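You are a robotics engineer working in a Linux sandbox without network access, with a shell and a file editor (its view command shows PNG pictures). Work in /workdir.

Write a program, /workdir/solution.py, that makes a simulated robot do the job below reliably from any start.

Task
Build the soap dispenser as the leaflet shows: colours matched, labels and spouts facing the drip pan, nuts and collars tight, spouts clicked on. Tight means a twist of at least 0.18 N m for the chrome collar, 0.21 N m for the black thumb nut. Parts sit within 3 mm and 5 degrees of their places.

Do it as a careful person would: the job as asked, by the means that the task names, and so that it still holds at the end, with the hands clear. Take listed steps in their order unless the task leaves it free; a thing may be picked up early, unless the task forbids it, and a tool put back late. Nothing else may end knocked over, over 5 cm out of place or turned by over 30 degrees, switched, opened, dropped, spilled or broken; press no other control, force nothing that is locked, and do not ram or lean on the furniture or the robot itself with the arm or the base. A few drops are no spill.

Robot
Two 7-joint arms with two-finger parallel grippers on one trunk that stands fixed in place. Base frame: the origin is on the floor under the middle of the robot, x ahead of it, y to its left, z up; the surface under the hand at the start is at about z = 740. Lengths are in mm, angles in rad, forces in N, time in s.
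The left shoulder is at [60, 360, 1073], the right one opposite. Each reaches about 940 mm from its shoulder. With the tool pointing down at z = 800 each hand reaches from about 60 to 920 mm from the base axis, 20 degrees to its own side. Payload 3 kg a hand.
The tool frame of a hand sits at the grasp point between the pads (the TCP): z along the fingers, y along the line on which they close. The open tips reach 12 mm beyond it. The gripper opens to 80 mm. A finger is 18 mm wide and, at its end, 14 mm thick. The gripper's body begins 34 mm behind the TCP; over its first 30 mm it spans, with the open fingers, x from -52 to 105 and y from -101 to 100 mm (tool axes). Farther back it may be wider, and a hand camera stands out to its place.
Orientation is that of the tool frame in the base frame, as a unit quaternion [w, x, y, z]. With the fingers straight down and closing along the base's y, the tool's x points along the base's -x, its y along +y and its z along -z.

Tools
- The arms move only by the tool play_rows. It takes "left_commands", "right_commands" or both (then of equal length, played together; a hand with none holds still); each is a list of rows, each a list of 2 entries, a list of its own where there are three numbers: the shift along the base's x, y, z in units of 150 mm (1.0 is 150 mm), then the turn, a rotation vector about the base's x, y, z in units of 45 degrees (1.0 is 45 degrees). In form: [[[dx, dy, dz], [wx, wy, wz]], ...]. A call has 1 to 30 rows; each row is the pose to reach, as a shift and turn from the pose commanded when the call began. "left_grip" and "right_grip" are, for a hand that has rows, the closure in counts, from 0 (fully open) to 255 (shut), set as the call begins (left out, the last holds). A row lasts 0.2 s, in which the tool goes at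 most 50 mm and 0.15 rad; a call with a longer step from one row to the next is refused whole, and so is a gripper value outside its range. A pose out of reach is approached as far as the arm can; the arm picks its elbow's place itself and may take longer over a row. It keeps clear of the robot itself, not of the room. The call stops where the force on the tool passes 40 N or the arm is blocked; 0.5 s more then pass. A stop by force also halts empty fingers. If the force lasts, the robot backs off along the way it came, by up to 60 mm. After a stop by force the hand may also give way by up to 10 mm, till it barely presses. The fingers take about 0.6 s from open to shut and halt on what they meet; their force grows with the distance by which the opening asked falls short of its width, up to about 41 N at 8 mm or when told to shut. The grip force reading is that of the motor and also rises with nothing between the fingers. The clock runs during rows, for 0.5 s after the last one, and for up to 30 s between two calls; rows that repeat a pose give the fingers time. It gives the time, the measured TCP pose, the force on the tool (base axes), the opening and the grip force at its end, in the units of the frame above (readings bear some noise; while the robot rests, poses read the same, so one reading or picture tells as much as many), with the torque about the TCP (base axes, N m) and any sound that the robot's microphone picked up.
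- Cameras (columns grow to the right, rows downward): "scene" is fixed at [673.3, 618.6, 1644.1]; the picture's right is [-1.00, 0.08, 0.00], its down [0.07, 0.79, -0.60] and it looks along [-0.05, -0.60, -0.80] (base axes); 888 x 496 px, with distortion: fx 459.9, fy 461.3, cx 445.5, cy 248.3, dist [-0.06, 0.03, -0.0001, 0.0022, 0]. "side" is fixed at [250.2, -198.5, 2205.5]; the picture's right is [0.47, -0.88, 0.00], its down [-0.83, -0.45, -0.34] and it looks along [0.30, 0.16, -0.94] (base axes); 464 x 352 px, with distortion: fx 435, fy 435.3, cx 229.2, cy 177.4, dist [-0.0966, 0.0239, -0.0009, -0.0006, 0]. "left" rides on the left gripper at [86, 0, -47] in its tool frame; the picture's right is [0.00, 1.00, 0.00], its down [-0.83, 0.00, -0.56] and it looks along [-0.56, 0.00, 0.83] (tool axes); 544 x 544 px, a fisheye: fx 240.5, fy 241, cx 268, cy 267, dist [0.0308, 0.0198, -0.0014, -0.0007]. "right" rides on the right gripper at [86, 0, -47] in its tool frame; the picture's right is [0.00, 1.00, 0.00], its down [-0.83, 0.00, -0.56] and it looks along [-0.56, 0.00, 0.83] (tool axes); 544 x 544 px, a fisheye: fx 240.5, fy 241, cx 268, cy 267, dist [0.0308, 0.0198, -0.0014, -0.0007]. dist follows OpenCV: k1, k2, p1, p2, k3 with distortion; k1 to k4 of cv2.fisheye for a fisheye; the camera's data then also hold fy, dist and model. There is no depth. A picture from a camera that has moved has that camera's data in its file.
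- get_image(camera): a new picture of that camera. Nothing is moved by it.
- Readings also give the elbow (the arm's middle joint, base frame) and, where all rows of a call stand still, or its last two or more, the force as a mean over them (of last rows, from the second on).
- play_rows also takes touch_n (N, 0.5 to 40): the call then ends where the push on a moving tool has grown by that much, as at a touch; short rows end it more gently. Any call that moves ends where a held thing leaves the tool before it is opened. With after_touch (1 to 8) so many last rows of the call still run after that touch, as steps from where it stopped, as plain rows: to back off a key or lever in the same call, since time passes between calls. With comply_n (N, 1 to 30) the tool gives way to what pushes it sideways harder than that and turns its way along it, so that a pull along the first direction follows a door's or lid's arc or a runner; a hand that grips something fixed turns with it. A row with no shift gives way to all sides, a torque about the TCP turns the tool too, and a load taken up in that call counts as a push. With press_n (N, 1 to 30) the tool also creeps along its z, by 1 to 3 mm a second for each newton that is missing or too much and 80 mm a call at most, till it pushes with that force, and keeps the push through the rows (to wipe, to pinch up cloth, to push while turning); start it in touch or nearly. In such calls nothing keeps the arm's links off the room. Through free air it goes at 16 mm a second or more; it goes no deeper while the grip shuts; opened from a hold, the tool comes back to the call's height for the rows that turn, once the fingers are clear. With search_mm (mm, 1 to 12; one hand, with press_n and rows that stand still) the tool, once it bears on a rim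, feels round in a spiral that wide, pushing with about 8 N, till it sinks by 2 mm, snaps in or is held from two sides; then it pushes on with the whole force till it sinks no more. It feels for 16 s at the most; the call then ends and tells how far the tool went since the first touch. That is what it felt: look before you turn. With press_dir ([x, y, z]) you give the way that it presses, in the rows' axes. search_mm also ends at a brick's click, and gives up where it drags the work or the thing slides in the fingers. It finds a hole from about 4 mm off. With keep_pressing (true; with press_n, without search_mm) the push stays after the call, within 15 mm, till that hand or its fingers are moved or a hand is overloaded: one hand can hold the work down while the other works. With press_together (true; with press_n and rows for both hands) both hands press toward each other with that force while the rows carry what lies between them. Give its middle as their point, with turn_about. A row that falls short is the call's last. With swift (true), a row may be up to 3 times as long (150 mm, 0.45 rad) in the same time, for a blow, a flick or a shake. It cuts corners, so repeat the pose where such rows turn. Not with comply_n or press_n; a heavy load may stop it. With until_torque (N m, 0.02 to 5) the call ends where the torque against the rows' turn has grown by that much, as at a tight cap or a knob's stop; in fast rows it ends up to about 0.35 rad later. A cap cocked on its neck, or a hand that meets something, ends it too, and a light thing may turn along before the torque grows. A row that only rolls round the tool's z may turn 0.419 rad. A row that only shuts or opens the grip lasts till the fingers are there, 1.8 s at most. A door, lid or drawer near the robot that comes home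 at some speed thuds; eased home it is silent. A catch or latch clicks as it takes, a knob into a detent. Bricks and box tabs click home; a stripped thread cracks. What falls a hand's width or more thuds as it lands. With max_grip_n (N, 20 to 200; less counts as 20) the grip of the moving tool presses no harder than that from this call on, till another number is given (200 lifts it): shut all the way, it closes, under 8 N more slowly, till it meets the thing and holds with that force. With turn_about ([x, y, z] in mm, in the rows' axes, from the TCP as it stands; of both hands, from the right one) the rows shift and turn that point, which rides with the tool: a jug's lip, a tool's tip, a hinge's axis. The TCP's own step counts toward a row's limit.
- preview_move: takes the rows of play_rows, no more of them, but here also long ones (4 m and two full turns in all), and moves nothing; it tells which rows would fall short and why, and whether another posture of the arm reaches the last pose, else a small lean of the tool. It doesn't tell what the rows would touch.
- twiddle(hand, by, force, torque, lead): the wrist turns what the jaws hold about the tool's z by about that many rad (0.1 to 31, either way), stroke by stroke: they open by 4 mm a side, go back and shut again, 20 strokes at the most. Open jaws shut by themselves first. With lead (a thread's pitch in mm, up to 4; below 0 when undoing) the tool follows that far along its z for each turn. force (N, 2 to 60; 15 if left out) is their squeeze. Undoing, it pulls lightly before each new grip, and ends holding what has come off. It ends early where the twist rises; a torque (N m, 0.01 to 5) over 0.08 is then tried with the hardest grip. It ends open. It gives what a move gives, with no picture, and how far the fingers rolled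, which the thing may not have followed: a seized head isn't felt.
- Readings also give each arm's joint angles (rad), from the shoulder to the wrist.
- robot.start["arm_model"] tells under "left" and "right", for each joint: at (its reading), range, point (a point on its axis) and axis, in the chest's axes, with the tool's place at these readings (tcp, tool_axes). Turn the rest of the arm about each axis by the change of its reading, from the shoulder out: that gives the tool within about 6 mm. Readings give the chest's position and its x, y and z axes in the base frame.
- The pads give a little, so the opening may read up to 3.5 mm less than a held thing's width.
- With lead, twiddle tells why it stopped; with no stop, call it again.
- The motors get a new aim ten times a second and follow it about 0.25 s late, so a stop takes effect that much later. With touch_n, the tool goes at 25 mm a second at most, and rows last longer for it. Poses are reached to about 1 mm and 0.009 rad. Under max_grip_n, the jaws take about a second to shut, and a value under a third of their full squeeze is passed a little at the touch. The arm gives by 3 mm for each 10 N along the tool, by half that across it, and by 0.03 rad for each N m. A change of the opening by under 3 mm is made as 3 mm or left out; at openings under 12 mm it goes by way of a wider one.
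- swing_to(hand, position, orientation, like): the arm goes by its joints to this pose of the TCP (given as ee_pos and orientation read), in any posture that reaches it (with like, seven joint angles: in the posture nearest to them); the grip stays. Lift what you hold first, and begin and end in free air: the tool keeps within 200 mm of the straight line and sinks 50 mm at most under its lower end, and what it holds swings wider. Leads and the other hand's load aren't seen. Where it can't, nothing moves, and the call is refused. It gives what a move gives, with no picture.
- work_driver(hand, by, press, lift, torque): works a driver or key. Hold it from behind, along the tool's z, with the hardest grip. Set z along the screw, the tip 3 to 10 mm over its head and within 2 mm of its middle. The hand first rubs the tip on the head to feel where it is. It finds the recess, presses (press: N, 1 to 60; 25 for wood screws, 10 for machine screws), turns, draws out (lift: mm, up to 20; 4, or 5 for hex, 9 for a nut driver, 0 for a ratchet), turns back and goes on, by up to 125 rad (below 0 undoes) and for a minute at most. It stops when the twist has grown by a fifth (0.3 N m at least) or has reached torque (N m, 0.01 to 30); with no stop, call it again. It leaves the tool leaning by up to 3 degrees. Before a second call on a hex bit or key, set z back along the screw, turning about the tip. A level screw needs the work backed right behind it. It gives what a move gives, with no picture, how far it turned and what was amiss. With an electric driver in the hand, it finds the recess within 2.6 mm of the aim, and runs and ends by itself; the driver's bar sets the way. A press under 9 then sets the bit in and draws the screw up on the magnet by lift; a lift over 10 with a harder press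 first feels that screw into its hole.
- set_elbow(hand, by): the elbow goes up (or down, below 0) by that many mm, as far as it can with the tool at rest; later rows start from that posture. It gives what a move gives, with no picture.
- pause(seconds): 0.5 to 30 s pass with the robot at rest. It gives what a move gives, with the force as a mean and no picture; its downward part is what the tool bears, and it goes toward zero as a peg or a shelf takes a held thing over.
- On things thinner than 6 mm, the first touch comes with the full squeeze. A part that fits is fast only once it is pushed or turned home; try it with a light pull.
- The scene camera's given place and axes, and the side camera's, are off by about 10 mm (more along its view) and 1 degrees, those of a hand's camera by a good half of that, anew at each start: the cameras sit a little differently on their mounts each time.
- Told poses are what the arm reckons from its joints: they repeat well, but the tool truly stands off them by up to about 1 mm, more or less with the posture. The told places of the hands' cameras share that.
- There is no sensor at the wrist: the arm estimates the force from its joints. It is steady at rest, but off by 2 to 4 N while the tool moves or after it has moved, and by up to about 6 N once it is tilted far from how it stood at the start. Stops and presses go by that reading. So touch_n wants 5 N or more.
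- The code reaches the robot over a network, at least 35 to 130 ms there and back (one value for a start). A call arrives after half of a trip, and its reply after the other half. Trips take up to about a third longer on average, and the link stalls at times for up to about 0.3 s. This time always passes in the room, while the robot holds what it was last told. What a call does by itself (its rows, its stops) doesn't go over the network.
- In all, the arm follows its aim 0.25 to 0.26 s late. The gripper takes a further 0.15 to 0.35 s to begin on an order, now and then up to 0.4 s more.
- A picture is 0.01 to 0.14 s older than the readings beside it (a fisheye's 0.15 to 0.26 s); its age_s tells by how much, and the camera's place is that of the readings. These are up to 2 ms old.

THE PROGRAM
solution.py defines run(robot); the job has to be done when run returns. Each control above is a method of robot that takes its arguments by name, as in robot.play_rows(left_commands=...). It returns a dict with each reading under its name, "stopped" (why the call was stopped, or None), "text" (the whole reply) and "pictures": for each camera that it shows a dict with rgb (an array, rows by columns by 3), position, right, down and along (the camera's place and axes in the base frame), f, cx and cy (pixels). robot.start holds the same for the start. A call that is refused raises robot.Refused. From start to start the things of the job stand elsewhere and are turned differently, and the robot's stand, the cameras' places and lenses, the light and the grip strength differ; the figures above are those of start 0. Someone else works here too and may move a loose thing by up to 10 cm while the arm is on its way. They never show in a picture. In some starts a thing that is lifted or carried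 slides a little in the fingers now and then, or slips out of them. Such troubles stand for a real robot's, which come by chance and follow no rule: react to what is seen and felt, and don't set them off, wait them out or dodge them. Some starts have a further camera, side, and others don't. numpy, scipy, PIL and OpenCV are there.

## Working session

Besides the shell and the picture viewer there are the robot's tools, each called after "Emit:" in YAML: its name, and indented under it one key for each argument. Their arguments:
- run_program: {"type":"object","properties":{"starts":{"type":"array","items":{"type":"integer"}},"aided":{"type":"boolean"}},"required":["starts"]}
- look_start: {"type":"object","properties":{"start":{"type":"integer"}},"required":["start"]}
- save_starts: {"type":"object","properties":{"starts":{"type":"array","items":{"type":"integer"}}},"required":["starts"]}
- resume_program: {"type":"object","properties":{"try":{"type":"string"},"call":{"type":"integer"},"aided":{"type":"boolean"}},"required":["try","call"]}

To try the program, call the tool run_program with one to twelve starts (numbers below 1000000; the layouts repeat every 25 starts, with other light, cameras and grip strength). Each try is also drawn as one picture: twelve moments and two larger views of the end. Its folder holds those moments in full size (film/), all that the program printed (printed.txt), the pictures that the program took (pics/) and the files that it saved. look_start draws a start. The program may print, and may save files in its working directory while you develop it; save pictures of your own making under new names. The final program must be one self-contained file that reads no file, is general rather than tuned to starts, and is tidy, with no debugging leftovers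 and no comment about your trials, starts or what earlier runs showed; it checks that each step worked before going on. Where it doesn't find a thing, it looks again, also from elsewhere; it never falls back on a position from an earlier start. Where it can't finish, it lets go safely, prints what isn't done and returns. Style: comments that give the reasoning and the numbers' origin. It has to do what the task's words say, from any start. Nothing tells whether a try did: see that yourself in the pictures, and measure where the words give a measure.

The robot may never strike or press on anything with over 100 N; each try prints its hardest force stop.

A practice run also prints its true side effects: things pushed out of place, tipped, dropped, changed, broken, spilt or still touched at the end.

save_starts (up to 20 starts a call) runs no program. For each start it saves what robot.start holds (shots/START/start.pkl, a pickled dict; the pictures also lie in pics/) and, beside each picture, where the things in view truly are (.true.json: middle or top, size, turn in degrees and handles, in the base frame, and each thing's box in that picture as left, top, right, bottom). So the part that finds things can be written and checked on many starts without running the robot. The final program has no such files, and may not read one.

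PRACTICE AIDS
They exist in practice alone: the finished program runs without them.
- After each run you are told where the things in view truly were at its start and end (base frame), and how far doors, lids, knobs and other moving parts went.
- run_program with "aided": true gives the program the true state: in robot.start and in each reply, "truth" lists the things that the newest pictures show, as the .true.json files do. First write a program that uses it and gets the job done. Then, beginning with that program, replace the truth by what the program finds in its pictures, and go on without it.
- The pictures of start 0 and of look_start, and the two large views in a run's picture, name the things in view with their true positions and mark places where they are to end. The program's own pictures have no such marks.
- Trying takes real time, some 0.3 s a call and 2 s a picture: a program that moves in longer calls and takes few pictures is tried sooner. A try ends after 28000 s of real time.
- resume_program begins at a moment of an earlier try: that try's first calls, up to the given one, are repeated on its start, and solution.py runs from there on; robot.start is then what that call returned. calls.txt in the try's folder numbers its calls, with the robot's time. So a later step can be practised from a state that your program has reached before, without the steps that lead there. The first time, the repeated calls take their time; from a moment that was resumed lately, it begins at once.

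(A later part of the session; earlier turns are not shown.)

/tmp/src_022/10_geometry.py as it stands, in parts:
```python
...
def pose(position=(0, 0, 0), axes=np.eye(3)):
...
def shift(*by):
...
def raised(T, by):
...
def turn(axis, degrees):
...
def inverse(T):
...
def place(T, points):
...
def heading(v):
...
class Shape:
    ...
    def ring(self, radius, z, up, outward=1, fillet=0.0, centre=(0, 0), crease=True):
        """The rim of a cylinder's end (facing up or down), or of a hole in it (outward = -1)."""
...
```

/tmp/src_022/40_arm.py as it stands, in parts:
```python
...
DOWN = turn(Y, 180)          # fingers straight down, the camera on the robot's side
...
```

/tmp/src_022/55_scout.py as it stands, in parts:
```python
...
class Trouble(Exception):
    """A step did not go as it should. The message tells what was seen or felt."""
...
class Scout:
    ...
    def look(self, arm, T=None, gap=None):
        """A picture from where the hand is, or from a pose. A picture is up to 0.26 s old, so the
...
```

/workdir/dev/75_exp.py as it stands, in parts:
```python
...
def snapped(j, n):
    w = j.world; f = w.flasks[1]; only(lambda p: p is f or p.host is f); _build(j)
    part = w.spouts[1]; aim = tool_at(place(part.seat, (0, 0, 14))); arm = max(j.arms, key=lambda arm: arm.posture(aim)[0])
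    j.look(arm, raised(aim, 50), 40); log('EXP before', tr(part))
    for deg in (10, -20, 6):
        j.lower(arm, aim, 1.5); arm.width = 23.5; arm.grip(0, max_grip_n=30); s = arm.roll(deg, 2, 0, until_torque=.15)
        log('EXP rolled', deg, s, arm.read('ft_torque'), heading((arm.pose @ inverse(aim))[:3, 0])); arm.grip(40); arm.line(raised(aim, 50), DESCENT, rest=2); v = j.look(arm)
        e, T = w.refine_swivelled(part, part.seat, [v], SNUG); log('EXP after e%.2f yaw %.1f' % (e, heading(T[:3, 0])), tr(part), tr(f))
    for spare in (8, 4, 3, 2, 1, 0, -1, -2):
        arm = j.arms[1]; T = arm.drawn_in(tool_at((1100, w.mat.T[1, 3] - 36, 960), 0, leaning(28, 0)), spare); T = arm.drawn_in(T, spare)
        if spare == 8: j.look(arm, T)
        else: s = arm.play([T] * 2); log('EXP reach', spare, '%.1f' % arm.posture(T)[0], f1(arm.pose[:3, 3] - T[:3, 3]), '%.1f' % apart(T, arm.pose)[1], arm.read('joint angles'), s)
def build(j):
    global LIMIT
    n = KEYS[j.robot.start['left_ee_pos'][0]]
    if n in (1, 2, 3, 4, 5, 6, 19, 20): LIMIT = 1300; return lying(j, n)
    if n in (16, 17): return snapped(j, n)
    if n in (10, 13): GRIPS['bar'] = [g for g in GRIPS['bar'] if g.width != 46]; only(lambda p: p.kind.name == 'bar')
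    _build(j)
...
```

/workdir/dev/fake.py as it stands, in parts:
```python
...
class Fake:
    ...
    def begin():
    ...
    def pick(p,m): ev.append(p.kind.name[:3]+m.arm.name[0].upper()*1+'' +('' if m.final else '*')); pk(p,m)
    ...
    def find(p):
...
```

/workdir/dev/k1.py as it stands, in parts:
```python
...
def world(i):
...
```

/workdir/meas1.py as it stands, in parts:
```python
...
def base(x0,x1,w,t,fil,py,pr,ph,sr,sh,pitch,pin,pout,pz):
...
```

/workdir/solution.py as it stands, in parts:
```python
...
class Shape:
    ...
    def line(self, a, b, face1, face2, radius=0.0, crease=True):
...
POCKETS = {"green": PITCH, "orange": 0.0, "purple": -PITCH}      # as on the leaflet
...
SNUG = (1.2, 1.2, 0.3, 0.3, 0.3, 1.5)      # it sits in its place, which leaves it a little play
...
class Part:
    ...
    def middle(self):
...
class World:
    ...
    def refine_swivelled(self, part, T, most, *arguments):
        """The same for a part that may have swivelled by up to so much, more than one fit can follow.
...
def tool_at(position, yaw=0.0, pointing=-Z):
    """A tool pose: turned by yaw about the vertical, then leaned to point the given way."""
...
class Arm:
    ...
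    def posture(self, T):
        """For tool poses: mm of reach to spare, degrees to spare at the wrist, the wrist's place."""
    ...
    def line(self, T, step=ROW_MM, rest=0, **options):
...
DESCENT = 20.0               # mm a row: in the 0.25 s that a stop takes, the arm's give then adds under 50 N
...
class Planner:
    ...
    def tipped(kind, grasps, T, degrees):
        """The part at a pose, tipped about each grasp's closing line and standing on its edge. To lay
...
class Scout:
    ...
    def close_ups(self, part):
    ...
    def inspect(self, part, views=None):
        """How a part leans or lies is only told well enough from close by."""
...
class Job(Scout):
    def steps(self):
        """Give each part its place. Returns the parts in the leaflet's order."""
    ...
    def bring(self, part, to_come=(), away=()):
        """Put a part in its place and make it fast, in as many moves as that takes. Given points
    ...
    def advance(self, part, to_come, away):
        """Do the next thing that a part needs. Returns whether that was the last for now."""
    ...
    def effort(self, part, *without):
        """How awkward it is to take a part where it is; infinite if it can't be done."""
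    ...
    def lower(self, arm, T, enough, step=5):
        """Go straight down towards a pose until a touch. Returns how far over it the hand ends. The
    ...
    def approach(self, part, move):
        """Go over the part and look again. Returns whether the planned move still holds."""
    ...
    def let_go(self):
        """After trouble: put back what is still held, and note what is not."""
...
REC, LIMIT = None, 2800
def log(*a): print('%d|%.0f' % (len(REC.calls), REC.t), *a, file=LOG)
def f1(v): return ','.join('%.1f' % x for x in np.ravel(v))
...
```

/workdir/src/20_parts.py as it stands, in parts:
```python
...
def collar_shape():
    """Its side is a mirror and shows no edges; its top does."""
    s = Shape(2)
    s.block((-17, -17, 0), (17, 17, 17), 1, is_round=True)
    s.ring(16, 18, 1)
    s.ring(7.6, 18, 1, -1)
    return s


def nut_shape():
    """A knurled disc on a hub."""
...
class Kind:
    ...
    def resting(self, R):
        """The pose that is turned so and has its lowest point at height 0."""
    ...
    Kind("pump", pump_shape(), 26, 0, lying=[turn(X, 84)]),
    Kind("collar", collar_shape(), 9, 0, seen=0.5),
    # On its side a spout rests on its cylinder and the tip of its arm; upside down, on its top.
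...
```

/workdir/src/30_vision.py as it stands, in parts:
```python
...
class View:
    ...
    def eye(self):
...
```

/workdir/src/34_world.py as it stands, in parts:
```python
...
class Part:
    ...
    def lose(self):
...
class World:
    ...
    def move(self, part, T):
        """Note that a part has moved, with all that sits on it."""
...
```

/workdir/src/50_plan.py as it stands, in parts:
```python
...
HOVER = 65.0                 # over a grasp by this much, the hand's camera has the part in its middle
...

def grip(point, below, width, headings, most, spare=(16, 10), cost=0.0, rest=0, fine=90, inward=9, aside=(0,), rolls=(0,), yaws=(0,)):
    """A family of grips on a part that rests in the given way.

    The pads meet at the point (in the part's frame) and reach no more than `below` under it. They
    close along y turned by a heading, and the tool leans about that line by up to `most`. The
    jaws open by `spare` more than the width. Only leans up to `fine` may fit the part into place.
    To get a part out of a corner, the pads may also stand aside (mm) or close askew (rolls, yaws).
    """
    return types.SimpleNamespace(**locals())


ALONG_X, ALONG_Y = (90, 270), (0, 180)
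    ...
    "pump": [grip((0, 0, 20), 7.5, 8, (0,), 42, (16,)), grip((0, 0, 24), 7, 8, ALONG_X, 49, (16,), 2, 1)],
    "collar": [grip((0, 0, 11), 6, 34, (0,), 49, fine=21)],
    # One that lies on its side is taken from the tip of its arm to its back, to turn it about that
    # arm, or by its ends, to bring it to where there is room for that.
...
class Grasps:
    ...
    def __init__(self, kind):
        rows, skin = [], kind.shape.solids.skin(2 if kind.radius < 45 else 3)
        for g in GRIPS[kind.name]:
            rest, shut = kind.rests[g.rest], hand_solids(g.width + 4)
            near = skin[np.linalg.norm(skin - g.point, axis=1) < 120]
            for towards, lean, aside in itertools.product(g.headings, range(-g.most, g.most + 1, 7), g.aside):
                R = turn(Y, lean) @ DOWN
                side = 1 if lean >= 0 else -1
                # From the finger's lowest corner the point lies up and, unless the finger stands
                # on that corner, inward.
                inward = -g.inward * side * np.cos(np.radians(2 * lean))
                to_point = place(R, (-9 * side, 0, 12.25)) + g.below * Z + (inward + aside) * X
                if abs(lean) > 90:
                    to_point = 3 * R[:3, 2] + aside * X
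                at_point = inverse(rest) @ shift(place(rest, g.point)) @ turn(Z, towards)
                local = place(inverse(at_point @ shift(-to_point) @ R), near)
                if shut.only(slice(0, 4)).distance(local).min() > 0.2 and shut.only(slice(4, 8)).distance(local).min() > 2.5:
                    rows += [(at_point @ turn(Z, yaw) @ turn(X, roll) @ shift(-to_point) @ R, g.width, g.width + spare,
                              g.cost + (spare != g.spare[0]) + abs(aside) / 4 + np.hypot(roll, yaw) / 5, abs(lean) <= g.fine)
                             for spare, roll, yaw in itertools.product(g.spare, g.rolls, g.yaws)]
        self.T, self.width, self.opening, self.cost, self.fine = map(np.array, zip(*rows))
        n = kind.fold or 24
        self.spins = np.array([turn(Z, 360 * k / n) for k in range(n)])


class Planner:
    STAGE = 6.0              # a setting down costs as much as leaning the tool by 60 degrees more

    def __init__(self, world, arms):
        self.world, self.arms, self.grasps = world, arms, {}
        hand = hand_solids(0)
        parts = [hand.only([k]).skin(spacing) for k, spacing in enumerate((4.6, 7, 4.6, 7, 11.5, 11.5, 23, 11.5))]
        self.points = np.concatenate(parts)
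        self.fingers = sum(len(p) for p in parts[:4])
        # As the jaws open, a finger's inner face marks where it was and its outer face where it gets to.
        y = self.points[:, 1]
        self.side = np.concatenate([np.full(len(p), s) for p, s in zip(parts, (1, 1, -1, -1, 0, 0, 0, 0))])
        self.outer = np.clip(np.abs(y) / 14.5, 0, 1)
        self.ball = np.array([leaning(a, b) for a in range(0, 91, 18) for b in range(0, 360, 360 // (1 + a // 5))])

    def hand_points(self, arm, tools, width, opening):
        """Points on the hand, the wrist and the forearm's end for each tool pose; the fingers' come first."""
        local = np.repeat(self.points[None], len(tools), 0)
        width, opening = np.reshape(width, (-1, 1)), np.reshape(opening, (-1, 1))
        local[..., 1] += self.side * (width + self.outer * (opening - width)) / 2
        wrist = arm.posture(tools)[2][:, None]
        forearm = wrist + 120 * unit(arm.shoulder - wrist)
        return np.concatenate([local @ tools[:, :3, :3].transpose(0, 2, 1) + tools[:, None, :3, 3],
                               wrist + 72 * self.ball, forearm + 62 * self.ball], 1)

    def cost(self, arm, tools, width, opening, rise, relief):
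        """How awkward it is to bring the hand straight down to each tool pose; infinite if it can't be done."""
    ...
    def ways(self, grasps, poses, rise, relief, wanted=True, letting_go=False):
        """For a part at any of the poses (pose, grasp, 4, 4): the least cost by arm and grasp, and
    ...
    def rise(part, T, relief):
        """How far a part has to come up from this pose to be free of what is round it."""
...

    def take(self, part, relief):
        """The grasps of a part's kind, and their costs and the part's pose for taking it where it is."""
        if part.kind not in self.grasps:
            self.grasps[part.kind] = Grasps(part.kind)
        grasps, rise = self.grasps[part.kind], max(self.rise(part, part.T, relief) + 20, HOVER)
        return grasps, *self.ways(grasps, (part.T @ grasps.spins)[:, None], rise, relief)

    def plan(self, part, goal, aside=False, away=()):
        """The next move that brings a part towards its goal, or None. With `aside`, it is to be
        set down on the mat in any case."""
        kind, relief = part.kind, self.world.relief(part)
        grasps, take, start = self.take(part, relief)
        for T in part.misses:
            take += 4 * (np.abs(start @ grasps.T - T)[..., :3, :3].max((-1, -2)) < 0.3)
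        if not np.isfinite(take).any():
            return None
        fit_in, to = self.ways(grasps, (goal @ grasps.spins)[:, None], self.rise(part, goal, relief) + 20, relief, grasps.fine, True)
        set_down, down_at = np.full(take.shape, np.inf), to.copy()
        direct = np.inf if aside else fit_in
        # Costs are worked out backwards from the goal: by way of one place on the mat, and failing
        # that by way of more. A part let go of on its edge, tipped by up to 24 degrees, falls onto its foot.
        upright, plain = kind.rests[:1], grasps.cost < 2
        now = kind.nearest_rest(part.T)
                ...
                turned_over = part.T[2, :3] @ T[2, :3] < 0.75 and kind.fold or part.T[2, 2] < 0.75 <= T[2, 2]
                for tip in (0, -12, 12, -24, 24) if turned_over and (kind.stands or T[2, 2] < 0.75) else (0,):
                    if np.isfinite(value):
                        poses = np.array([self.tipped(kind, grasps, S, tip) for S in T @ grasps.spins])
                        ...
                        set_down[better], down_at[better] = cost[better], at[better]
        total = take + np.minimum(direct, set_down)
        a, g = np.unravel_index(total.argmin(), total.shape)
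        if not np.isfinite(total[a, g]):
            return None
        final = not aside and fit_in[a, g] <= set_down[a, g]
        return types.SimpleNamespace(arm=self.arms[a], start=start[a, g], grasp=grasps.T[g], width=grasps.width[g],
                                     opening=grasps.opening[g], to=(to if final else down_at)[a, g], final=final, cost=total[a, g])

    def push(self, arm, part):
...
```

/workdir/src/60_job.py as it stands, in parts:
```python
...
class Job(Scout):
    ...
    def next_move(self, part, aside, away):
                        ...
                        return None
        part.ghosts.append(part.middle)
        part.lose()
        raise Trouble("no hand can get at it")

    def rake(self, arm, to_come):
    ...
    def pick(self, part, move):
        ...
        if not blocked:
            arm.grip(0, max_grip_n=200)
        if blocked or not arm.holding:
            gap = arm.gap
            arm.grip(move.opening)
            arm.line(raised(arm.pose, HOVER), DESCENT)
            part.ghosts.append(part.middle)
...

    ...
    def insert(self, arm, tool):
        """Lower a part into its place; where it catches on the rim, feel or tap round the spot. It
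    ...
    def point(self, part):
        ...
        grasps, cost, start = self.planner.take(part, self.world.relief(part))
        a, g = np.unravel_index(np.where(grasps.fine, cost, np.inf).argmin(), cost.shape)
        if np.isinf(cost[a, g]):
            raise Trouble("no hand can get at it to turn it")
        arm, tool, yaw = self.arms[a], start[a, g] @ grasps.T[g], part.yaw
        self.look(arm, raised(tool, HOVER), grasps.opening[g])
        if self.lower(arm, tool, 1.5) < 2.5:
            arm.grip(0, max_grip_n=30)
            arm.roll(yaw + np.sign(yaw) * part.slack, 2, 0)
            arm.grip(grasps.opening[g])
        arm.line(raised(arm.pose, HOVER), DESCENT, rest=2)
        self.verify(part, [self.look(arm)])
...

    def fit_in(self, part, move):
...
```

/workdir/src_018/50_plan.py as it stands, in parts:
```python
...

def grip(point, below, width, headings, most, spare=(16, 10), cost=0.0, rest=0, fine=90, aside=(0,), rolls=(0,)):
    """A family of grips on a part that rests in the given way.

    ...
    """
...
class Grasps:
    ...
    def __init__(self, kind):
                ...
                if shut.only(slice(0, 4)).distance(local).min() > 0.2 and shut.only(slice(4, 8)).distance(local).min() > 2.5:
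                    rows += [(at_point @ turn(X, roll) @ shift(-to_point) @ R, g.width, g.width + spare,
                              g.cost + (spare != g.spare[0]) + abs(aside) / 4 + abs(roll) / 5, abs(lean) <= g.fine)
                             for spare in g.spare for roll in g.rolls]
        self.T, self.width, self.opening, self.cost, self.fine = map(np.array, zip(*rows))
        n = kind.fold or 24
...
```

```bash
cd /workdir && cat > /tmp/e4.py <<'EOF'
import sys; sys.path.insert(0,'dev'); from sub import sub
sub(50, '''aside=(0,), rolls=(0,), yaws=(0,)):''', '''aside=(0,), rolls=(0,)):''')
sub(50, '''or close askew (rolls, yaws).''', '''or close askew (degrees).''')
sub(50, '''                    rows += [(at_point @ turn(Z, yaw) @ turn(X, roll) @ shift(-to_point) @ R, g.width, g.width + spare,
                              g.cost + (spare != g.spare[0]) + abs(aside) / 4 + np.hypot(roll, yaw) / 5, abs(lean) <= g.fine)
                             for spare, roll, yaw in itertools.product(g.spare, g.rolls, g.yaws)]
''', '''                    rows += [(at_point @ turn(X, roll) @ shift(-to_point) @ R, g.width, g.width + spare,
                              g.cost + (spare != g.spare[0]) + abs(aside) / 4 + abs(roll) / 5, abs(lean) <= g.fine)
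                             for spare, roll in itertools.product(g.spare, g.rolls)]
''')
sub(50, '''        self.spins = np.array([turn(Z, 360 * k / n) for k in range(n)])

''', '''        self.spins = np.array([turn(Z, 360 * k / n) for k in range(n)])


class RoughGrasps:
    """Ways to hold a part just as it lies: the finger tips anywhere beside it, at any yaw and lean."""

    def __init__(self, part, relief):
        skin = place(part.T, np.random.default_rng(0).permutation(part.kind.skin)[:900])
        corners, rows = np.array([(x, y, 12.25) for x in (-9, 9) for y in (-19, -5, 5, 19)]), []
        for yaw, lean, roll in itertools.product(range(0, 180, 15), range(-56, 57, 14), range(-24, 25, 12)):
            R = turn(Z, yaw) @ turn(X, roll) @ turn(Y, lean) @ DOWN
            # In the tool's axes: its places with the fingers' lowest edge 1 mm over points of the skin.
            at = (skin[:60] + Z) @ R[:3, :3] - (-9 * np.sign(lean), 0, 12.25)
            x, y, z = (skin @ R[:3, :3] - at[:, None]).transpose(2, 0, 1)
            # The part's width within the pads' middle, within their edge, and some way beyond that.
            zones = [(np.abs(x) < half) & (z > back) & (z < tip) for half, back, tip in ((6, -5, 10), (9, -7, 12.25), (13, -36, 16))]
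            low, high = np.where(zones, y, 1e3).min(2), np.where(zones, y, -1e3).max(2)
            inner, width, outer = high - low
            # Sides that part by under 6 mm over those 7 mm are within 23 degrees of the pads.
            for k in np.flatnonzero((inner > 2) & (outer - inner < 6) & (width < 68) & ~((z < -30) & (np.abs(x) < 26)).any(1)):
                T = R @ shift(at[k] + Y * (low + high)[1, k] / 2)
                tips = place(T, corners + np.sign(corners) * Y * width[k] / 2)
                if (tips[:, 2] > relief.at(tips, 2)).all():
                    cost = np.linalg.norm(np.cross(part.middle - T[:3, 3], R[:3, 1])) / 15 + (outer - inner)[k] / 2
                    rows += [(inverse(part.T) @ T @ turn(Z, spin), width[k], cost) for spin in (0, 180)]
        self.T, self.width, self.cost = map(np.array, zip(*rows or [(np.eye(4), 0, np.inf)]))
        self.opening = self.width + 10

''')
sub(50, '''        grasps, rise = self.grasps[part.kind], max(self.rise(part, part.T, relief) + 20, HOVER)
        return grasps, *self.ways(grasps, (part.T @ grasps.spins)[:, None], rise, relief)
''', '''        grasps, rise = RoughGrasps(part, relief) if rough else self.grasps[part.kind], max(self.rise(part, part.T, relief) + 20, HOVER)
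        # A round part that lies is given the turn about its axis that its grips were made for.
        T = part.T if part.kind.fold else part.T @ turn(Z, heading(part.T[2]) - 90)
        cost, start = self.ways(grasps, part.T[None, None] if rough else (T @ grasps.spins)[:, None], rise, relief)
        for tool in part.misses:
            cost += 4 * (np.abs(start @ grasps.T - tool)[..., :3, :3].max((-1, -2)) < 0.3)
        return grasps, cost, start

    def cheapest(self, grasps, cost, start, to, final):
        """The move with the least cost of those given by arm and grasp, or None."""
        a, g = np.unravel_index(cost.argmin(), cost.shape)
        if np.isinf(cost[a, g]):
            return None
        return types.SimpleNamespace(arm=self.arms[a], start=start[a, g], to=to[a, g], final=final[a, g], cost=cost[a, g], grasp=grasps.T[g],
                                     width=grasps.width[g], opening=grasps.opening[g], rough=isinstance(grasps, RoughGrasps))
''')
sub(50, '''    def take(self, part, relief):''', '''    def take(self, part, relief, rough=False):''')
sub(50, '''        for T in part.misses:
            take += 4 * (np.abs(start @ grasps.T - T)[..., :3, :3].max((-1, -2)) < 0.3)
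        if not''', '''        if not''')
sub(50, '''        total = take + np.minimum(direct, set_down)
        a, g = np.unravel_index(total.argmin(), total.shape)
        if not np.isfinite(total[a, g]):
            return None
        final = not aside and fit_in[a, g] <= set_down[a, g]
        return types.SimpleNamespace(arm=self.arms[a], start=start[a, g], grasp=grasps.T[g], width=grasps.width[g],
                                     opening=grasps.opening[g], to=(to if final else down_at)[a, g], final=final, cost=total[a, g])
''', '''        final = direct <= set_down
        return self.cheapest(grasps, take + np.minimum(direct, set_down), start, np.where(final[..., None, None], to, down_at), final)

    def extricate(self, part, away):
        """A move that only gets a part out of a tight spot and into the open, leaning as it does. Or None."""
        relief = self.world.relief(part)
        grasps, take, start = self.take(part, relief, rough=True)
        spots = sorted(self.spots(part, part.kind.resting(pose(axes=part.T[:3, :3])), relief, [part.middle, *away]), key=lambda spot: spot[1])
        if not spots:
            return None
        # A finger may reach under the part's lowest point; it is then let go of from a little higher.
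        poses = np.array([raised(T, up) for T, _ in spots[:12] for up in (0, 8, 16)])[:, None]
        set_down, to = self.ways(grasps, poses, HOVER, relief, take < np.sort(take, None)[:100][-1] + 0.01, True)
        return self.cheapest(grasps, take + set_down, start, to, np.zeros(take.shape, bool))
''')
sub(60, '''        part.ghosts.append(part.middle)
        part.lose()
        raise Trouble("no hand can get at it")
''', '''        if move := self.planner.extricate(part, away):
            return move
        part.ghosts.append(part.middle)
        part.lose()
        raise Trouble("no hand can get at it")
''')
sub(60, '''            arm.grip(0, max_grip_n=200)
        if blocked''', '''            arm.grip(0, max_grip_n=200)
            if move.rough:                 # the pads square it up, which makes it narrower
                arm.width = min(arm.width, arm.gap + 1)
        if blocked''')
sub(60, '''        a, g = np.unravel_index(np.where(grasps.fine, cost, np.inf).argmin(), cost.shape)
        if np.isinf(cost[a, g]):
            raise Trouble("no hand can get at it to turn it")
        arm, tool, yaw = self.arms[a], start[a, g] @ grasps.T[g], part.yaw
        self.look(arm, raised(tool, HOVER), grasps.opening[g])
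''', '''        move = self.planner.cheapest(grasps, np.where(grasps.fine, cost, np.inf), start, start, np.isfinite(cost))
        if not move:
            raise Trouble("no hand can get at it to turn it")
        arm, tool, yaw = move.arm, move.start @ move.grasp, part.yaw
        self.look(arm, raised(tool, HOVER), move.opening)
''')
sub(60, '''            arm.grip(grasps.opening[g])
''', '''            arm.grip(move.opening)
''')
# collar in other rests
sub(20, '''    s.ring(7.6, 18, 1, -1)
    return s
''', '''    s.ring(7.6, 18, 1, -1)
    s.ring(16, 0, -1)
    s.ring(13, 0, -1, -1)
    return s
''')
sub(20, '''collar_shape(), 9, 0, seen=0.5)''', '''collar_shape(), 9, 0, lying=[turn(X, 90), turn(X, 180)], seen=0.5)''')
sub(50, '''    "collar": [grip((0, 0, 11), 6, 34, (0,), 49, fine=21)],
''', '''    "collar": [grip((0, 0, 11), 6, 34, (0,), 49, fine=21), grip((0, 0, 9), 7, 34, ALONG_X, 49, rest=1, fine=-1),
               grip((0, 0, 7), 6, 34, (0,), 49, rest=2, fine=-1)],
''')
EOF
python /tmp/e4.py; cat dev/75_exp.py | head -50; cat mk.sh; cat dev/r8.py; cat dev/v1.py
```

```text
# ---- experiments
KEYS = {581.1: 0, 467.4: 1, 490.9: 2, 548.8: 3, 600.2: 4, 527.4: 5, 588.0: 6, 602.7: 7, 528.1: 8, 563.7: 9, 517.1: 10, 521.8: 11, 634.8: 12, 627.7: 13, 581.8: 14, 508.7: 15, 543.7: 16, 575.4: 17, 559.2: 18, 567.3: 19, 530.0: 20, 564.2: 21, 530.5: 22, 576.2: 23, 523.4: 24}
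_build, _steps, _take = Job.build, Job.steps, Planner.take
def only(test): Job.steps = lambda j: [p for p in _steps(j) if test(p)]
def tr(p):
    t = [t for t in REC.truth if p.kind.name in t['name'] and (p.tone not in POCKETS or p.tone in t['name'])]
    return 'truth ' + (f1(t[0]['centre']) + ' ' + str({k: v for k, v in t[0].items() if k not in ('centre', 'name', 'box', 'boxes')})[:130] if t else '-')
LEANS = [0, 90]
def take(P, part, relief):
    g, cost, start = _take(P, part, relief)
    if part.kind.name == 'spout' and part.T[2, 2] < .75:
        lean = np.degrees(np.arccos(np.clip(-(start @ g.T)[..., 2, 2], -1, 1)))
        cost = np.where((g.width > 60) & ((lean < LEANS[0]) | (lean > LEANS[1])), np.inf, cost)
    return g, cost, start
def lay(j, part, r, rng):
    P, w, kind = j.planner, j.world, part.kind
    relief = w.relief(part); grasps, take, start = _take(P, part, relief); best = (np.inf,)
    for T, crowded in P.spots(part, kind.rests[r], relief, ()):
        for tip in (0, -12, 12, -24, 24, -34, 34):
            cost, at = P.ways(grasps, np.array([P.tipped(kind, grasps, T, tip)]), HOVER, relief, np.isfinite(take), True)
            total = take + cost + crowded + 2 * rng.random(); a, g = np.unravel_index(total.argmin(), total.shape)
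            if total[a, g] < best[0]: best = total[a, g], types.SimpleNamespace(arm=j.arms[a], start=start[a, g], grasp=grasps.T[g], width=grasps.width[g], opening=grasps.opening[g], to=at[a, g], final=False)
    if len(best) == 1: log('LAY none'); return j.advance(part, (), [part.middle])
    move = best[1]
    if j.approach(part, move): j.pick(part, move); j.set_down(move.arm, move.to)
def lying(j, n):
    w, rng = j.world, np.random.default_rng(n); Planner.take = take
    GRIPS['spout'] += [grip((-22.9, y, 15), 3.2, 69.3, ALONG_X, 49, (10.7,), rest=rest, fine=-1, inward=5.5, cost=.01) for rest, y in ((1, -4.8), (2, 4.8))]
    j.begin(); w.base.placed = True; j.steps()
    part = min(w.spouts, key=lambda p: j.effort(p)); k = n; j.bring(part, away=[part.middle])
    def a_pick(c, b, r, j, p, m): log('EXP picked', 'gap %.1f' % m.arm.gap)
    def b_pick(c, j, p, m): log('EXP pick from t%.0f w%.0f lean %.0f cam %s > lean %.0f t%.0f' % (angle_between(p.T[:3, 2], Z), m.width, angle_between((m.start @ m.grasp)[:3, 2], -Z), 'low' if (m.start @ m.grasp)[2, 0] < 0 else 'high', angle_between((m.to @ m.grasp)[:3, 2], -Z), angle_between(m.to[:3, 2], Z)))
    wrap_(Job, 'pick', a_pick, b_pick)
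    while REC.t < LIMIT - 100:
        try:
            j.find(part); j.inspect(part); log('EXP state t%.0f' % angle_between(part.T[:3, 2], Z), f1(part.middle), tr(part))
            if part.upright:
                k += 1; LEANS[:] = ((0, 24), (24, 32), (0, 24), (38, 90))[k % 4]; part.misses = []; lay(j, part, 1 + k // 4 % 2, rng)
            elif k % 5 == 0 and abs(part.T[2, 2]) < .3: k += 1; lay(j, part, 3, rng)
            else:
                if not j.planner.plan(part, part.seat, True): log('EXP no plan', LEANS); LEANS[:] = 0, 90
                j.advance(part, (), ())
        except (Trouble, j.robot.Refused) as t: log('EXP trouble', t); j.let_go()
def snapped(j, n):
    w = j.world; f = w.flasks[1]; only(lambda p: p is f or p.host is f); _build(j)
    part = w.spouts[1]; aim = tool_at(place(part.seat, (0, 0, 14))); arm = max(j.arms, key=lambda arm: arm.posture(aim)[0])
    j.look(arm, raised(aim, 50), 40); log('EXP before', tr(part))
    for deg in (10, -20, 6):
        j.lower(arm, aim, 1.5); arm.width = 23.5; arm.grip(0, max_grip_n=30); s = arm.roll(deg, 2, 0, until_torque=.15)
cd /workdir; cat src/*.py > solution.py; [ "$1" = final ] || cat dev/70_dev.py >> solution.py; python -m pyflakes solution.py 2>/dev/null | head; python -c "compile(open('solution.py').read(),'s','exec')"; wc -l solution.py
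import sys; exec(open('/workdir/dev/rec.py').read())
# r8 run pic pic ... : raw pictures side by side
R=Replay(sys.argv[1]); pics=[k for k,c in enumerate(R.d['calls']) if c[0]=='get_image']
ims=[list(R.reply(pics[int(n)])['pictures'].values())[0]['rgb'] for n in sys.argv[2:]]
while len(ims)%3: ims.append(ims[0]*0)
cv2.imwrite('v/a.png',np.vstack([np.hstack(ims[i:i+3]) for i in range(0,len(ims),3)])[...,::-1])
# overlay of logged fits: run pic...
exec(open('/workdir/dev/rec.py').read())
R=Run(sys.argv[1]); ims=[]
for n in map(int,sys.argv[2:]):
    f=[f for f in R.fits if f[2]==n and f[0]!='check_host'][-1]; p,v=R.state(f)
    for T,t in((f[3],'guess'),(f[4],'fit')): ims.append(label(overlay(v,[(p.shape,T)],380,others=R.w.solids(p),pad=25),'%d %s %s %s'%(n,f[0],p.name,t)))
cv2.imwrite('v/a.png',mosaic(ims,1560))
```

```bash
cd /workdir && sed -n 50,80p dev/75_exp.py; cat > dev/76_exp.py <<'EOF'

# ---- experiments
KEYS = {581.1: 0, 467.4: 1, 490.9: 2, 548.8: 3, 600.2: 4, 527.4: 5, 588.0: 6, 602.7: 7, 528.1: 8, 563.7: 9, 517.1: 10, 521.8: 11, 634.8: 12, 627.7: 13, 581.8: 14, 508.7: 15, 543.7: 16, 575.4: 17, 559.2: 18, 567.3: 19, 530.0: 20, 564.2: 21, 530.5: 22, 576.2: 23, 523.4: 24}
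_build, _steps = Job.build, Job.steps
def only(test): Job.steps = lambda j: [p for p in _steps(j) if test(p)]
def tr(p):
    t = [t for t in REC.truth if p.kind.name in t['name'] and (p.tone not in POCKETS or p.tone in t['name'])]
    t.sort(key=lambda t: np.linalg.norm(t['centre'] - place(p.T if p.T is not None else p.last, p.kind.middle)))
    return 'truth ' + (f1(t[0]['centre']) + ' t%s' % t[0]['tilt'] if t else '-')
def lay(j, part, r):
    P, w, kind = j.planner, j.world, part.kind
    relief = w.relief(part); grasps, take, start = P.take(part, relief); best = None
    for T, crowded in P.spots(part, kind.rests[r], relief, ()):
        for tip in (0, -12, 12):
            cost, at = P.ways(grasps, np.array([P.tipped(kind, grasps, S, tip) for S in T @ grasps.spins]), HOVER, relief, np.isfinite(take), True)
            m = P.cheapest(grasps, take + cost + crowded + abs(tip) / 4, start, at, np.zeros(take.shape, bool))
            if m and (best is None or m.cost < best.cost): best = m
    if best is None: log('LAY none'); return j.advance(part, (), [part.middle])
    if j.approach(part, best): j.pick(part, best); j.set_down(best.arm, best.to); return True
def flip(j, n):
    w = j.world; j.begin(); w.base.placed = True; j.steps()
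    part = min(w.collars, key=lambda p: j.effort(p) + p.middle[0] / 100); j.bring(part, away=[part.middle])
    for r in (1, 2):
        for _ in range(3):
            try:
                if lay(j, part, r) is True and abs(part.T[2, 2] - part.kind.rests[r][2, 2]) < .3: break
            except Trouble as t: log('EXP trouble', t); j.let_go(); j.find(part)
        T = part.T; j.close_ups(part); log('EXP laid', r, f1(T), tr(part), 'pic', REC.npic - 1)
        try: j.inspect(part); log('EXP seen', f1(part.T[2]))
        except Trouble as t: log('EXP trouble', t); part.T = T
    for _ in range(5):
        try:
            j.find(part); j.advance(part, (), [part.middle]); log('EXP now', f1(part.T[2]), tr(part))
            if part.upright: break
        except Trouble as t: log('EXP trouble', t); j.let_go()
    j.inspect(part); log('EXP end', f1(part.T[2]), tr(part))
def snapped(j, n):
    w = j.world; f = w.flasks[2]; only(lambda p: p is f or p.host is f); _build(j)
    part = w.spouts[2]; aim = tool_at(place(part.seat, (0, 0, 14))); arm = max(j.arms, key=lambda arm: arm.posture(aim)[0])
    j.look(arm, raised(aim, 50), 40)
    for deg in (0, 4, 4, -4, -4, 8, -8, -8, 12, -3, -3, 2, 2):
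        j.lower(arm, aim, 1.5); arm.width = 23.5; arm.grip(0, max_grip_n=30); arm.roll(deg or .1, 2, 0); arm.grip(40)
        arm.line(raised(arm.pose, HOVER), DESCENT, rest=2); e, part.T = w.refine_swivelled(part, part.seat, 24, [j.look(arm)], SNUG)
        log('EXP rolled', deg, 'yaw %.1f' % part.yaw, 'e%.2f' % e)
def build(j):
    n = KEYS[min(KEYS, key=lambda k: abs(k - j.robot.start['left_ee_pos'][0]))]; log('START', n)
    (snapped if n == 23 else flip)(j, n)
Job.build = build
EOF
bash mk.sh; cat dev/76_exp.py >> solution.py; time python dev/fake.py 3 2>&1 | tail -5
```

```text
        j.lower(arm, aim, 1.5); arm.width = 23.5; arm.grip(0, max_grip_n=30); s = arm.roll(deg, 2, 0, until_torque=.15)
        log('EXP rolled', deg, s, arm.read('ft_torque'), heading((arm.pose @ inverse(aim))[:3, 0])); arm.grip(40); arm.line(raised(aim, 50), DESCENT, rest=2); v = j.look(arm)
        e, T = w.refine_swivelled(part, part.seat, [v], SNUG); log('EXP after e%.2f yaw %.1f' % (e, heading(T[:3, 0])), tr(part), tr(f))
    for spare in (8, 4, 3, 2, 1, 0, -1, -2):
        arm = j.arms[1]; T = arm.drawn_in(tool_at((1100, w.mat.T[1, 3] - 36, 960), 0, leaning(28, 0)), spare); T = arm.drawn_in(T, spare)
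        if spare == 8: j.look(arm, T)
        else: s = arm.play([T] * 2); log('EXP reach', spare, '%.1f' % arm.posture(T)[0], f1(arm.pose[:3, 3] - T[:3, 3]), '%.1f' % apart(T, arm.pose)[1], arm.read('joint angles'), s)
def build(j):
    global LIMIT
    n = KEYS[j.robot.start['left_ee_pos'][0]]
    if n in (1, 2, 3, 4, 5, 6, 19, 20): LIMIT = 1300; return lying(j, n)
    if n in (16, 17): return snapped(j, n)
    if n in (10, 13): GRIPS['bar'] = [g for g in GRIPS['bar'] if g.width != 46]; only(lambda p: p.kind.name == 'bar')
    _build(j)
Job.build = build
2561 solution.py
3 t 1050 calls 512 cpu 42 (5.8, 479, ['approach', 'advance']) spoR* barR* flaL* nutL*
real	0m42.315s
user	0m45.132s
sys	0m0.608s
```

Emit:
run_program:
  starts: [1,2,6,23]
  aided: true

```text
start 1: the program ran to its end; ended at 577 s after 262 calls; force stops 0; side effects: none; picture: runs/023_start1/film.png
truly, at the start (base frame, mm): white drip pan middle [623.0, -60.0, 755.0], turned -90.0 degrees; steel grid middle [611.0, -406.0, 758.0], turned 62.0 degrees; green flask middle [853.0, 220.0, 803.0], turned -90.0 degrees; green name tile middle [628.0, 285.0, 762.0], turned -90.0 degrees; white pump middle [858.0, -290.0, 812.0], turned -90.0 degrees; orange flask middle [718.0, 363.0, 795.0], turned -176.0 degrees; orange name tile middle [628.0, 145.0, 762.0], turned -90.0 degrees; white pump middle [858.0, -345.0, 812.0], turned -90.0 degrees; purple flask middle [794.0, 146.0, 803.0], turned -68.0 degrees; purple name tile middle [628.0, 215.0, 762.0], turned -90.0 degrees; white pump middle [858.0, -400.0, 812.0], turned -90.0 degrees; steel locking bar middle [871.0, -60.0, 762.0], turned -90.0 degrees; chrome collar middle [780.0, 347.0, 749.0], turned -42.0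 degrees; green spout middle [755.0, -390.0, 759.0], turned -7.0 degrees; chrome collar middle [849.0, 309.0, 757.0], turned -115.0 degrees; orange spout middle [723.0, -260.0, 759.0], turned -87.0 degrees
truly, at the end (base frame, mm): white drip pan middle [623.0, -60.0, 755.0], turned -90.0 degrees; steel grid middle [611.0, -406.0, 758.0], turned 62.0 degrees; green flask middle [853.0, 220.0, 803.0], turned -90.0 degrees; green name tile middle [628.0, 285.0, 762.0], turned -90.0 degrees; white pump middle [858.0, -290.0, 812.0], turned -90.0 degrees; orange flask middle [718.0, 363.0, 795.0], turned -176.0 degrees; orange name tile middle [628.0, 145.0, 762.0], turned -90.0 degrees; white pump middle [858.0, -345.0, 812.0], turned -90.0 degrees; purple flask middle [794.0, 146.0, 803.0], turned -67.0 degrees; purple name tile middle [628.0, 215.0, 762.0], turned -90.0 degrees; white pump middle [858.0, -400.0, 812.0], turned -90.0 degrees; steel locking bar middle [871.0, -60.0, 762.0], turned -90.0 degrees; chrome collar middle [780.0, 347.0, 749.0], turned -42.0 degrees; green spout middle [755.0, -390.0, 759.0], turned -7.0 degrees; chrome collar middle [849.0, 309.0, 757.0], turned -115.0 degrees; orange spout middle [723.0, -260.0, 759.0], turned -87.0 degrees
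59|132 collar: the jaws shut to 0.0 mm, not 34
83|184 collar: it is not where it was
262|577 Not done: bar, green tile, orange tile, purple tile, pump, pump, pump, green flask, orange flask, purple flask, pan, grid, green spout, orange spout, purple spout, nut, nut, collar, collar, collar.
t 577 calls 262 pics 80 wall 939 cpu 95

start 2: the program ran to its end; ended at 789 s after 349 calls; force stops 0; side effects: none; picture: runs/023_start2/film.png
truly, at the start (base frame, mm): white drip pan middle [600.0, -23.0, 755.0], turned -101.0 degrees; steel grid middle [665.0, -323.0, 758.0], turned 82.0 degrees; green flask middle [855.0, 186.0, 803.0], turned 128.0 degrees; green name tile middle [628.0, 285.0, 762.0], turned -90.0 degrees; white pump middle [858.0, -290.0, 812.0], turned -90.0 degrees; orange flask middle [800.0, 312.0, 803.0], turned 163.0 degrees; orange name tile middle [628.0, 145.0, 762.0], turned -90.0 degrees; white pump middle [858.0, -345.0, 812.0], turned -90.0 degrees; purple flask middle [958.0, 297.0, 795.0], turned -84.0 degrees; purple name tile middle [628.0, 215.0, 762.0], turned -90.0 degrees; white pump middle [858.0, -400.0, 812.0], turned -90.0 degrees; steel locking bar middle [871.0, -60.0, 762.0], turned -90.0 degrees; chrome collar middle [773.0, 150.0, 757.0], turned -90.0 degrees; green spout middle [771.0, -359.0, 759.0], turned 38.0 degrees; chrome collar middle [692.0, 169.0, 757.0], turned -31.0 degrees; orange spout middle [750.0, -275.0, 759.0], turned -90.0 degrees
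truly, at the end (base frame, mm): white drip pan middle [600.0, -23.0, 755.0], turned -101.0 degrees; steel grid middle [691.0, 162.0, 758.0], turned 60.0 degrees; green flask middle [855.0, 186.0, 803.0], turned 128.0 degrees; green name tile middle [628.0, 285.0, 762.0], turned -90.0 degrees; white pump middle [858.0, -290.0, 812.0], turned -90.0 degrees; orange flask middle [800.0, 312.0, 803.0], turned 163.0 degrees; orange name tile middle [628.0, 145.0, 762.0], turned -90.0 degrees; white pump middle [858.0, -345.0, 812.0], turned -90.0 degrees; purple flask middle [958.0, 297.0, 795.0], turned -84.0 degrees; purple name tile middle [628.0, 215.0, 762.0], turned -90.0 degrees; white pump middle [858.0, -400.0, 812.0], turned -90.0 degrees; steel locking bar middle [871.0, -60.0, 762.0], turned -90.0 degrees; chrome collar middle [773.0, 150.0, 757.0], turned -90.0 degrees; green spout middle [771.0, -359.0, 759.0], turned 38.0 degrees; chrome collar middle [635.0, -160.0, 765.0], turned 90.0 degrees; orange spout middle [750.0, -275.0, 759.0], turned -90.0 degrees
 "solution.py", line 2477, in run
    job.build()
    ~~~~~~~~~^^
  File "solution.py", line 2608, in build
    (snapped if n == 23 else flip)(j, n)
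    ~~~~~~~~~~~~~~~~~~~~~~~~~~~~~~^^^^^^
  File "solution.py", line 2597, in flip
    j.inspect(part); log('EXP end', f1(part.T[2]), tr(part))
    ~~~~~~~~~^^^^^^
  File "solution.py", line 2515, in g
    r = f(*a, **k)
  File "solution.py", line 2022, in inspect
    views, middle, wide = views or self.close_ups(part), part.middle, 45 + part.kind.radius
                                   ~~~~~~~~~~~~~~^^^^^^
  File "solution.py", line 2016, in close_ups
    top = place(part.T, part.kind.skin)[:, 2].max()
          ~~~~~^^^^^^^^^^^^^^^^^^^^^^^^
  File "solution.py", line 48, in place
    return np.asarray(points, float) @ T[:3, :3].T + T[:3, 3]
                                       ~^^^^^^^^
TypeError: 'NoneType' object is not subscriptable

t 788 calls 349 pics 116 wall 1236 cpu 128

start 6: the program ran to its end; ended at 825 s after 357 calls; force stops 1, the hardest at 40 N; side effects: none; picture: runs/023_start6/film.png
truly, at the start (base frame, mm): white drip pan middle [642.0, -59.0, 755.0], turned -91.0 degrees; steel grid middle [628.0, -320.0, 758.0], turned -90.0 degrees; green flask middle [659.0, 356.0, 795.0], turned -177.0 degrees; green name tile middle [628.0, 285.0, 762.0], turned -90.0 degrees; white pump middle [858.0, -290.0, 812.0], turned -90.0 degrees; orange flask middle [892.0, 297.0, 803.0], turned -176.0 degrees; orange name tile middle [628.0, 145.0, 762.0], turned -90.0 degrees; white pump middle [858.0, -345.0, 812.0], turned -90.0 degrees; purple flask middle [818.0, 144.0, 803.0], turned 140.0 degrees; purple name tile middle [628.0, 215.0, 762.0], turned -90.0 degrees; white pump middle [858.0, -400.0, 812.0], turned -90.0 degrees; steel locking bar middle [871.0, -60.0, 762.0], turned -90.0 degrees; chrome collar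 middle [822.0, 265.0, 757.0], turned 12.0 degrees; green spout middle [779.0, -429.0, 759.0], turned -106.0 degrees; chrome collar middle [705.0, 297.0, 757.0], turned 176.0 degrees; orange spout middle [749.0, -278.0, 759.0], turned 13.0 degrees
truly, at the end (base frame, mm): white drip pan middle [642.0, -59.0, 755.0], turned -91.0 degrees; steel grid middle [619.0, -334.0, 758.0], turned -90.0 degrees; green flask middle [659.0, 356.0, 795.0], turned -177.0 degrees; green name tile middle [628.0, 285.0, 762.0], turned -90.0 degrees; white pump middle [858.0, -290.0, 812.0], turned -90.0 degrees; orange flask middle [892.0, 297.0, 803.0], turned -176.0 degrees; orange name tile middle [628.0, 145.0, 762.0], turned -90.0 degrees; white pump middle [858.0, -345.0, 812.0], turned -90.0 degrees; purple flask middle [818.0, 144.0, 803.0], turned 140.0 degrees; purple name tile middle [628.0, 215.0, 762.0], turned -90.0 degrees; white pump middle [858.0, -400.0, 812.0], turned -90.0 degrees; steel locking bar middle [871.0, -60.0, 762.0], turned -90.0 degrees; chrome collar middle [822.0, 265.0, 757.0], turned 12.0 degrees; green spout middle [779.0, -429.0, 759.0], turned -106.0 degrees; chrome collar middle [638.0, 79.0, 765.0], turned -59.0 degrees; orange spout middle [749.0, -278.0, 759.0], turned 13.0 degrees
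355|819 Stopped: it is not where it was.
357|825 Not done: bar, green tile, orange tile, purple tile, pump, pump, pump, green flask, orange flask, purple flask, pan, grid, green spout, orange spout, purple spout, nut, nut, collar, collar, collar.
t 825 calls 357 pics 114 wall 1312 cpu 147

start 23: the program ran to its end; ended at 476 s after 270 calls; force stops 0; side effects: none; picture: runs/023_start23/film.png
truly, at the start (base frame, mm): white drip pan middle [623.0, -60.0, 755.0], turned -90.0 degrees; steel grid middle [606.0, -421.0, 758.0], turned -107.0 degrees; green flask middle [853.0, 220.0, 803.0], turned -90.0 degrees; green name tile middle [628.0, 285.0, 762.0], turned -90.0 degrees; white pump middle [858.0, -290.0, 812.0], turned -90.0 degrees; orange flask middle [885.0, 316.0, 803.0], turned -113.0 degrees; orange name tile middle [628.0, 145.0, 762.0], turned -90.0 degrees; white pump middle [858.0, -345.0, 812.0], turned -90.0 degrees; purple flask middle [958.0, 236.0, 795.0], turned 14.0 degrees; purple name tile middle [628.0, 215.0, 762.0], turned -90.0 degrees; white pump middle [858.0, -400.0, 812.0], turned -90.0 degrees; steel locking bar middle [871.0, -60.0, 762.0], turned -90.0 degrees; chrome collar middle [773.0, 150.0, 757.0], turned -90.0 degrees; green spout middle [719.0, -454.0, 759.0], turned 6.0 degrees; chrome collar middle [671.0, 299.0, 757.0], turned -117.0 degrees; orange spout middle [708.0, -257.0, 759.0], turned -151.0 degrees
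truly, at the end (base frame, mm): white drip pan middle [623.0, -60.0, 755.0], turned -90.0 degrees; steel grid middle [606.0, -421.0, 758.0], turned -107.0 degrees; green flask middle [853.0, 220.0, 803.0], turned -90.0 degrees; green name tile middle [628.0, 285.0, 762.0], turned -90.0 degrees; white pump middle [858.0, -290.0, 812.0], turned -90.0 degrees; orange flask middle [885.0, 316.0, 803.0], turned -113.0 degrees; orange name tile middle [628.0, 145.0, 762.0], turned -90.0 degrees; white pump middle [858.0, -345.0, 812.0], turned -90.0 degrees; purple flask middle [783.0, -132.0, 815.0], turned -89.0 degrees; purple name tile middle [628.0, 215.0, 762.0], turned -90.0 degrees; white pump middle [783.0, -132.0, 841.0], turned -74.0 degrees; steel locking bar middle [871.0, -60.0, 762.0], turned -90.0 degrees; chrome collar middle [783.0, -132.0, 868.0], turned -148.0 degrees; green spout middle [719.0, -454.0, 759.0], turned 6.0 degrees; chrome collar middle [671.0, 299.0, 757.0], turned -117.0 degrees; orange spout middle [708.0, -257.0, 759.0], turned -151.0 degrees
270|476 Not done: bar, green tile, orange tile, purple tile, pump, pump, green flask, orange flask, pan, grid, green spout, orange spout, purple spout, nut, nut, collar, collar.
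t 476 calls 270 pics 56 wall 1004 cpu 76
```

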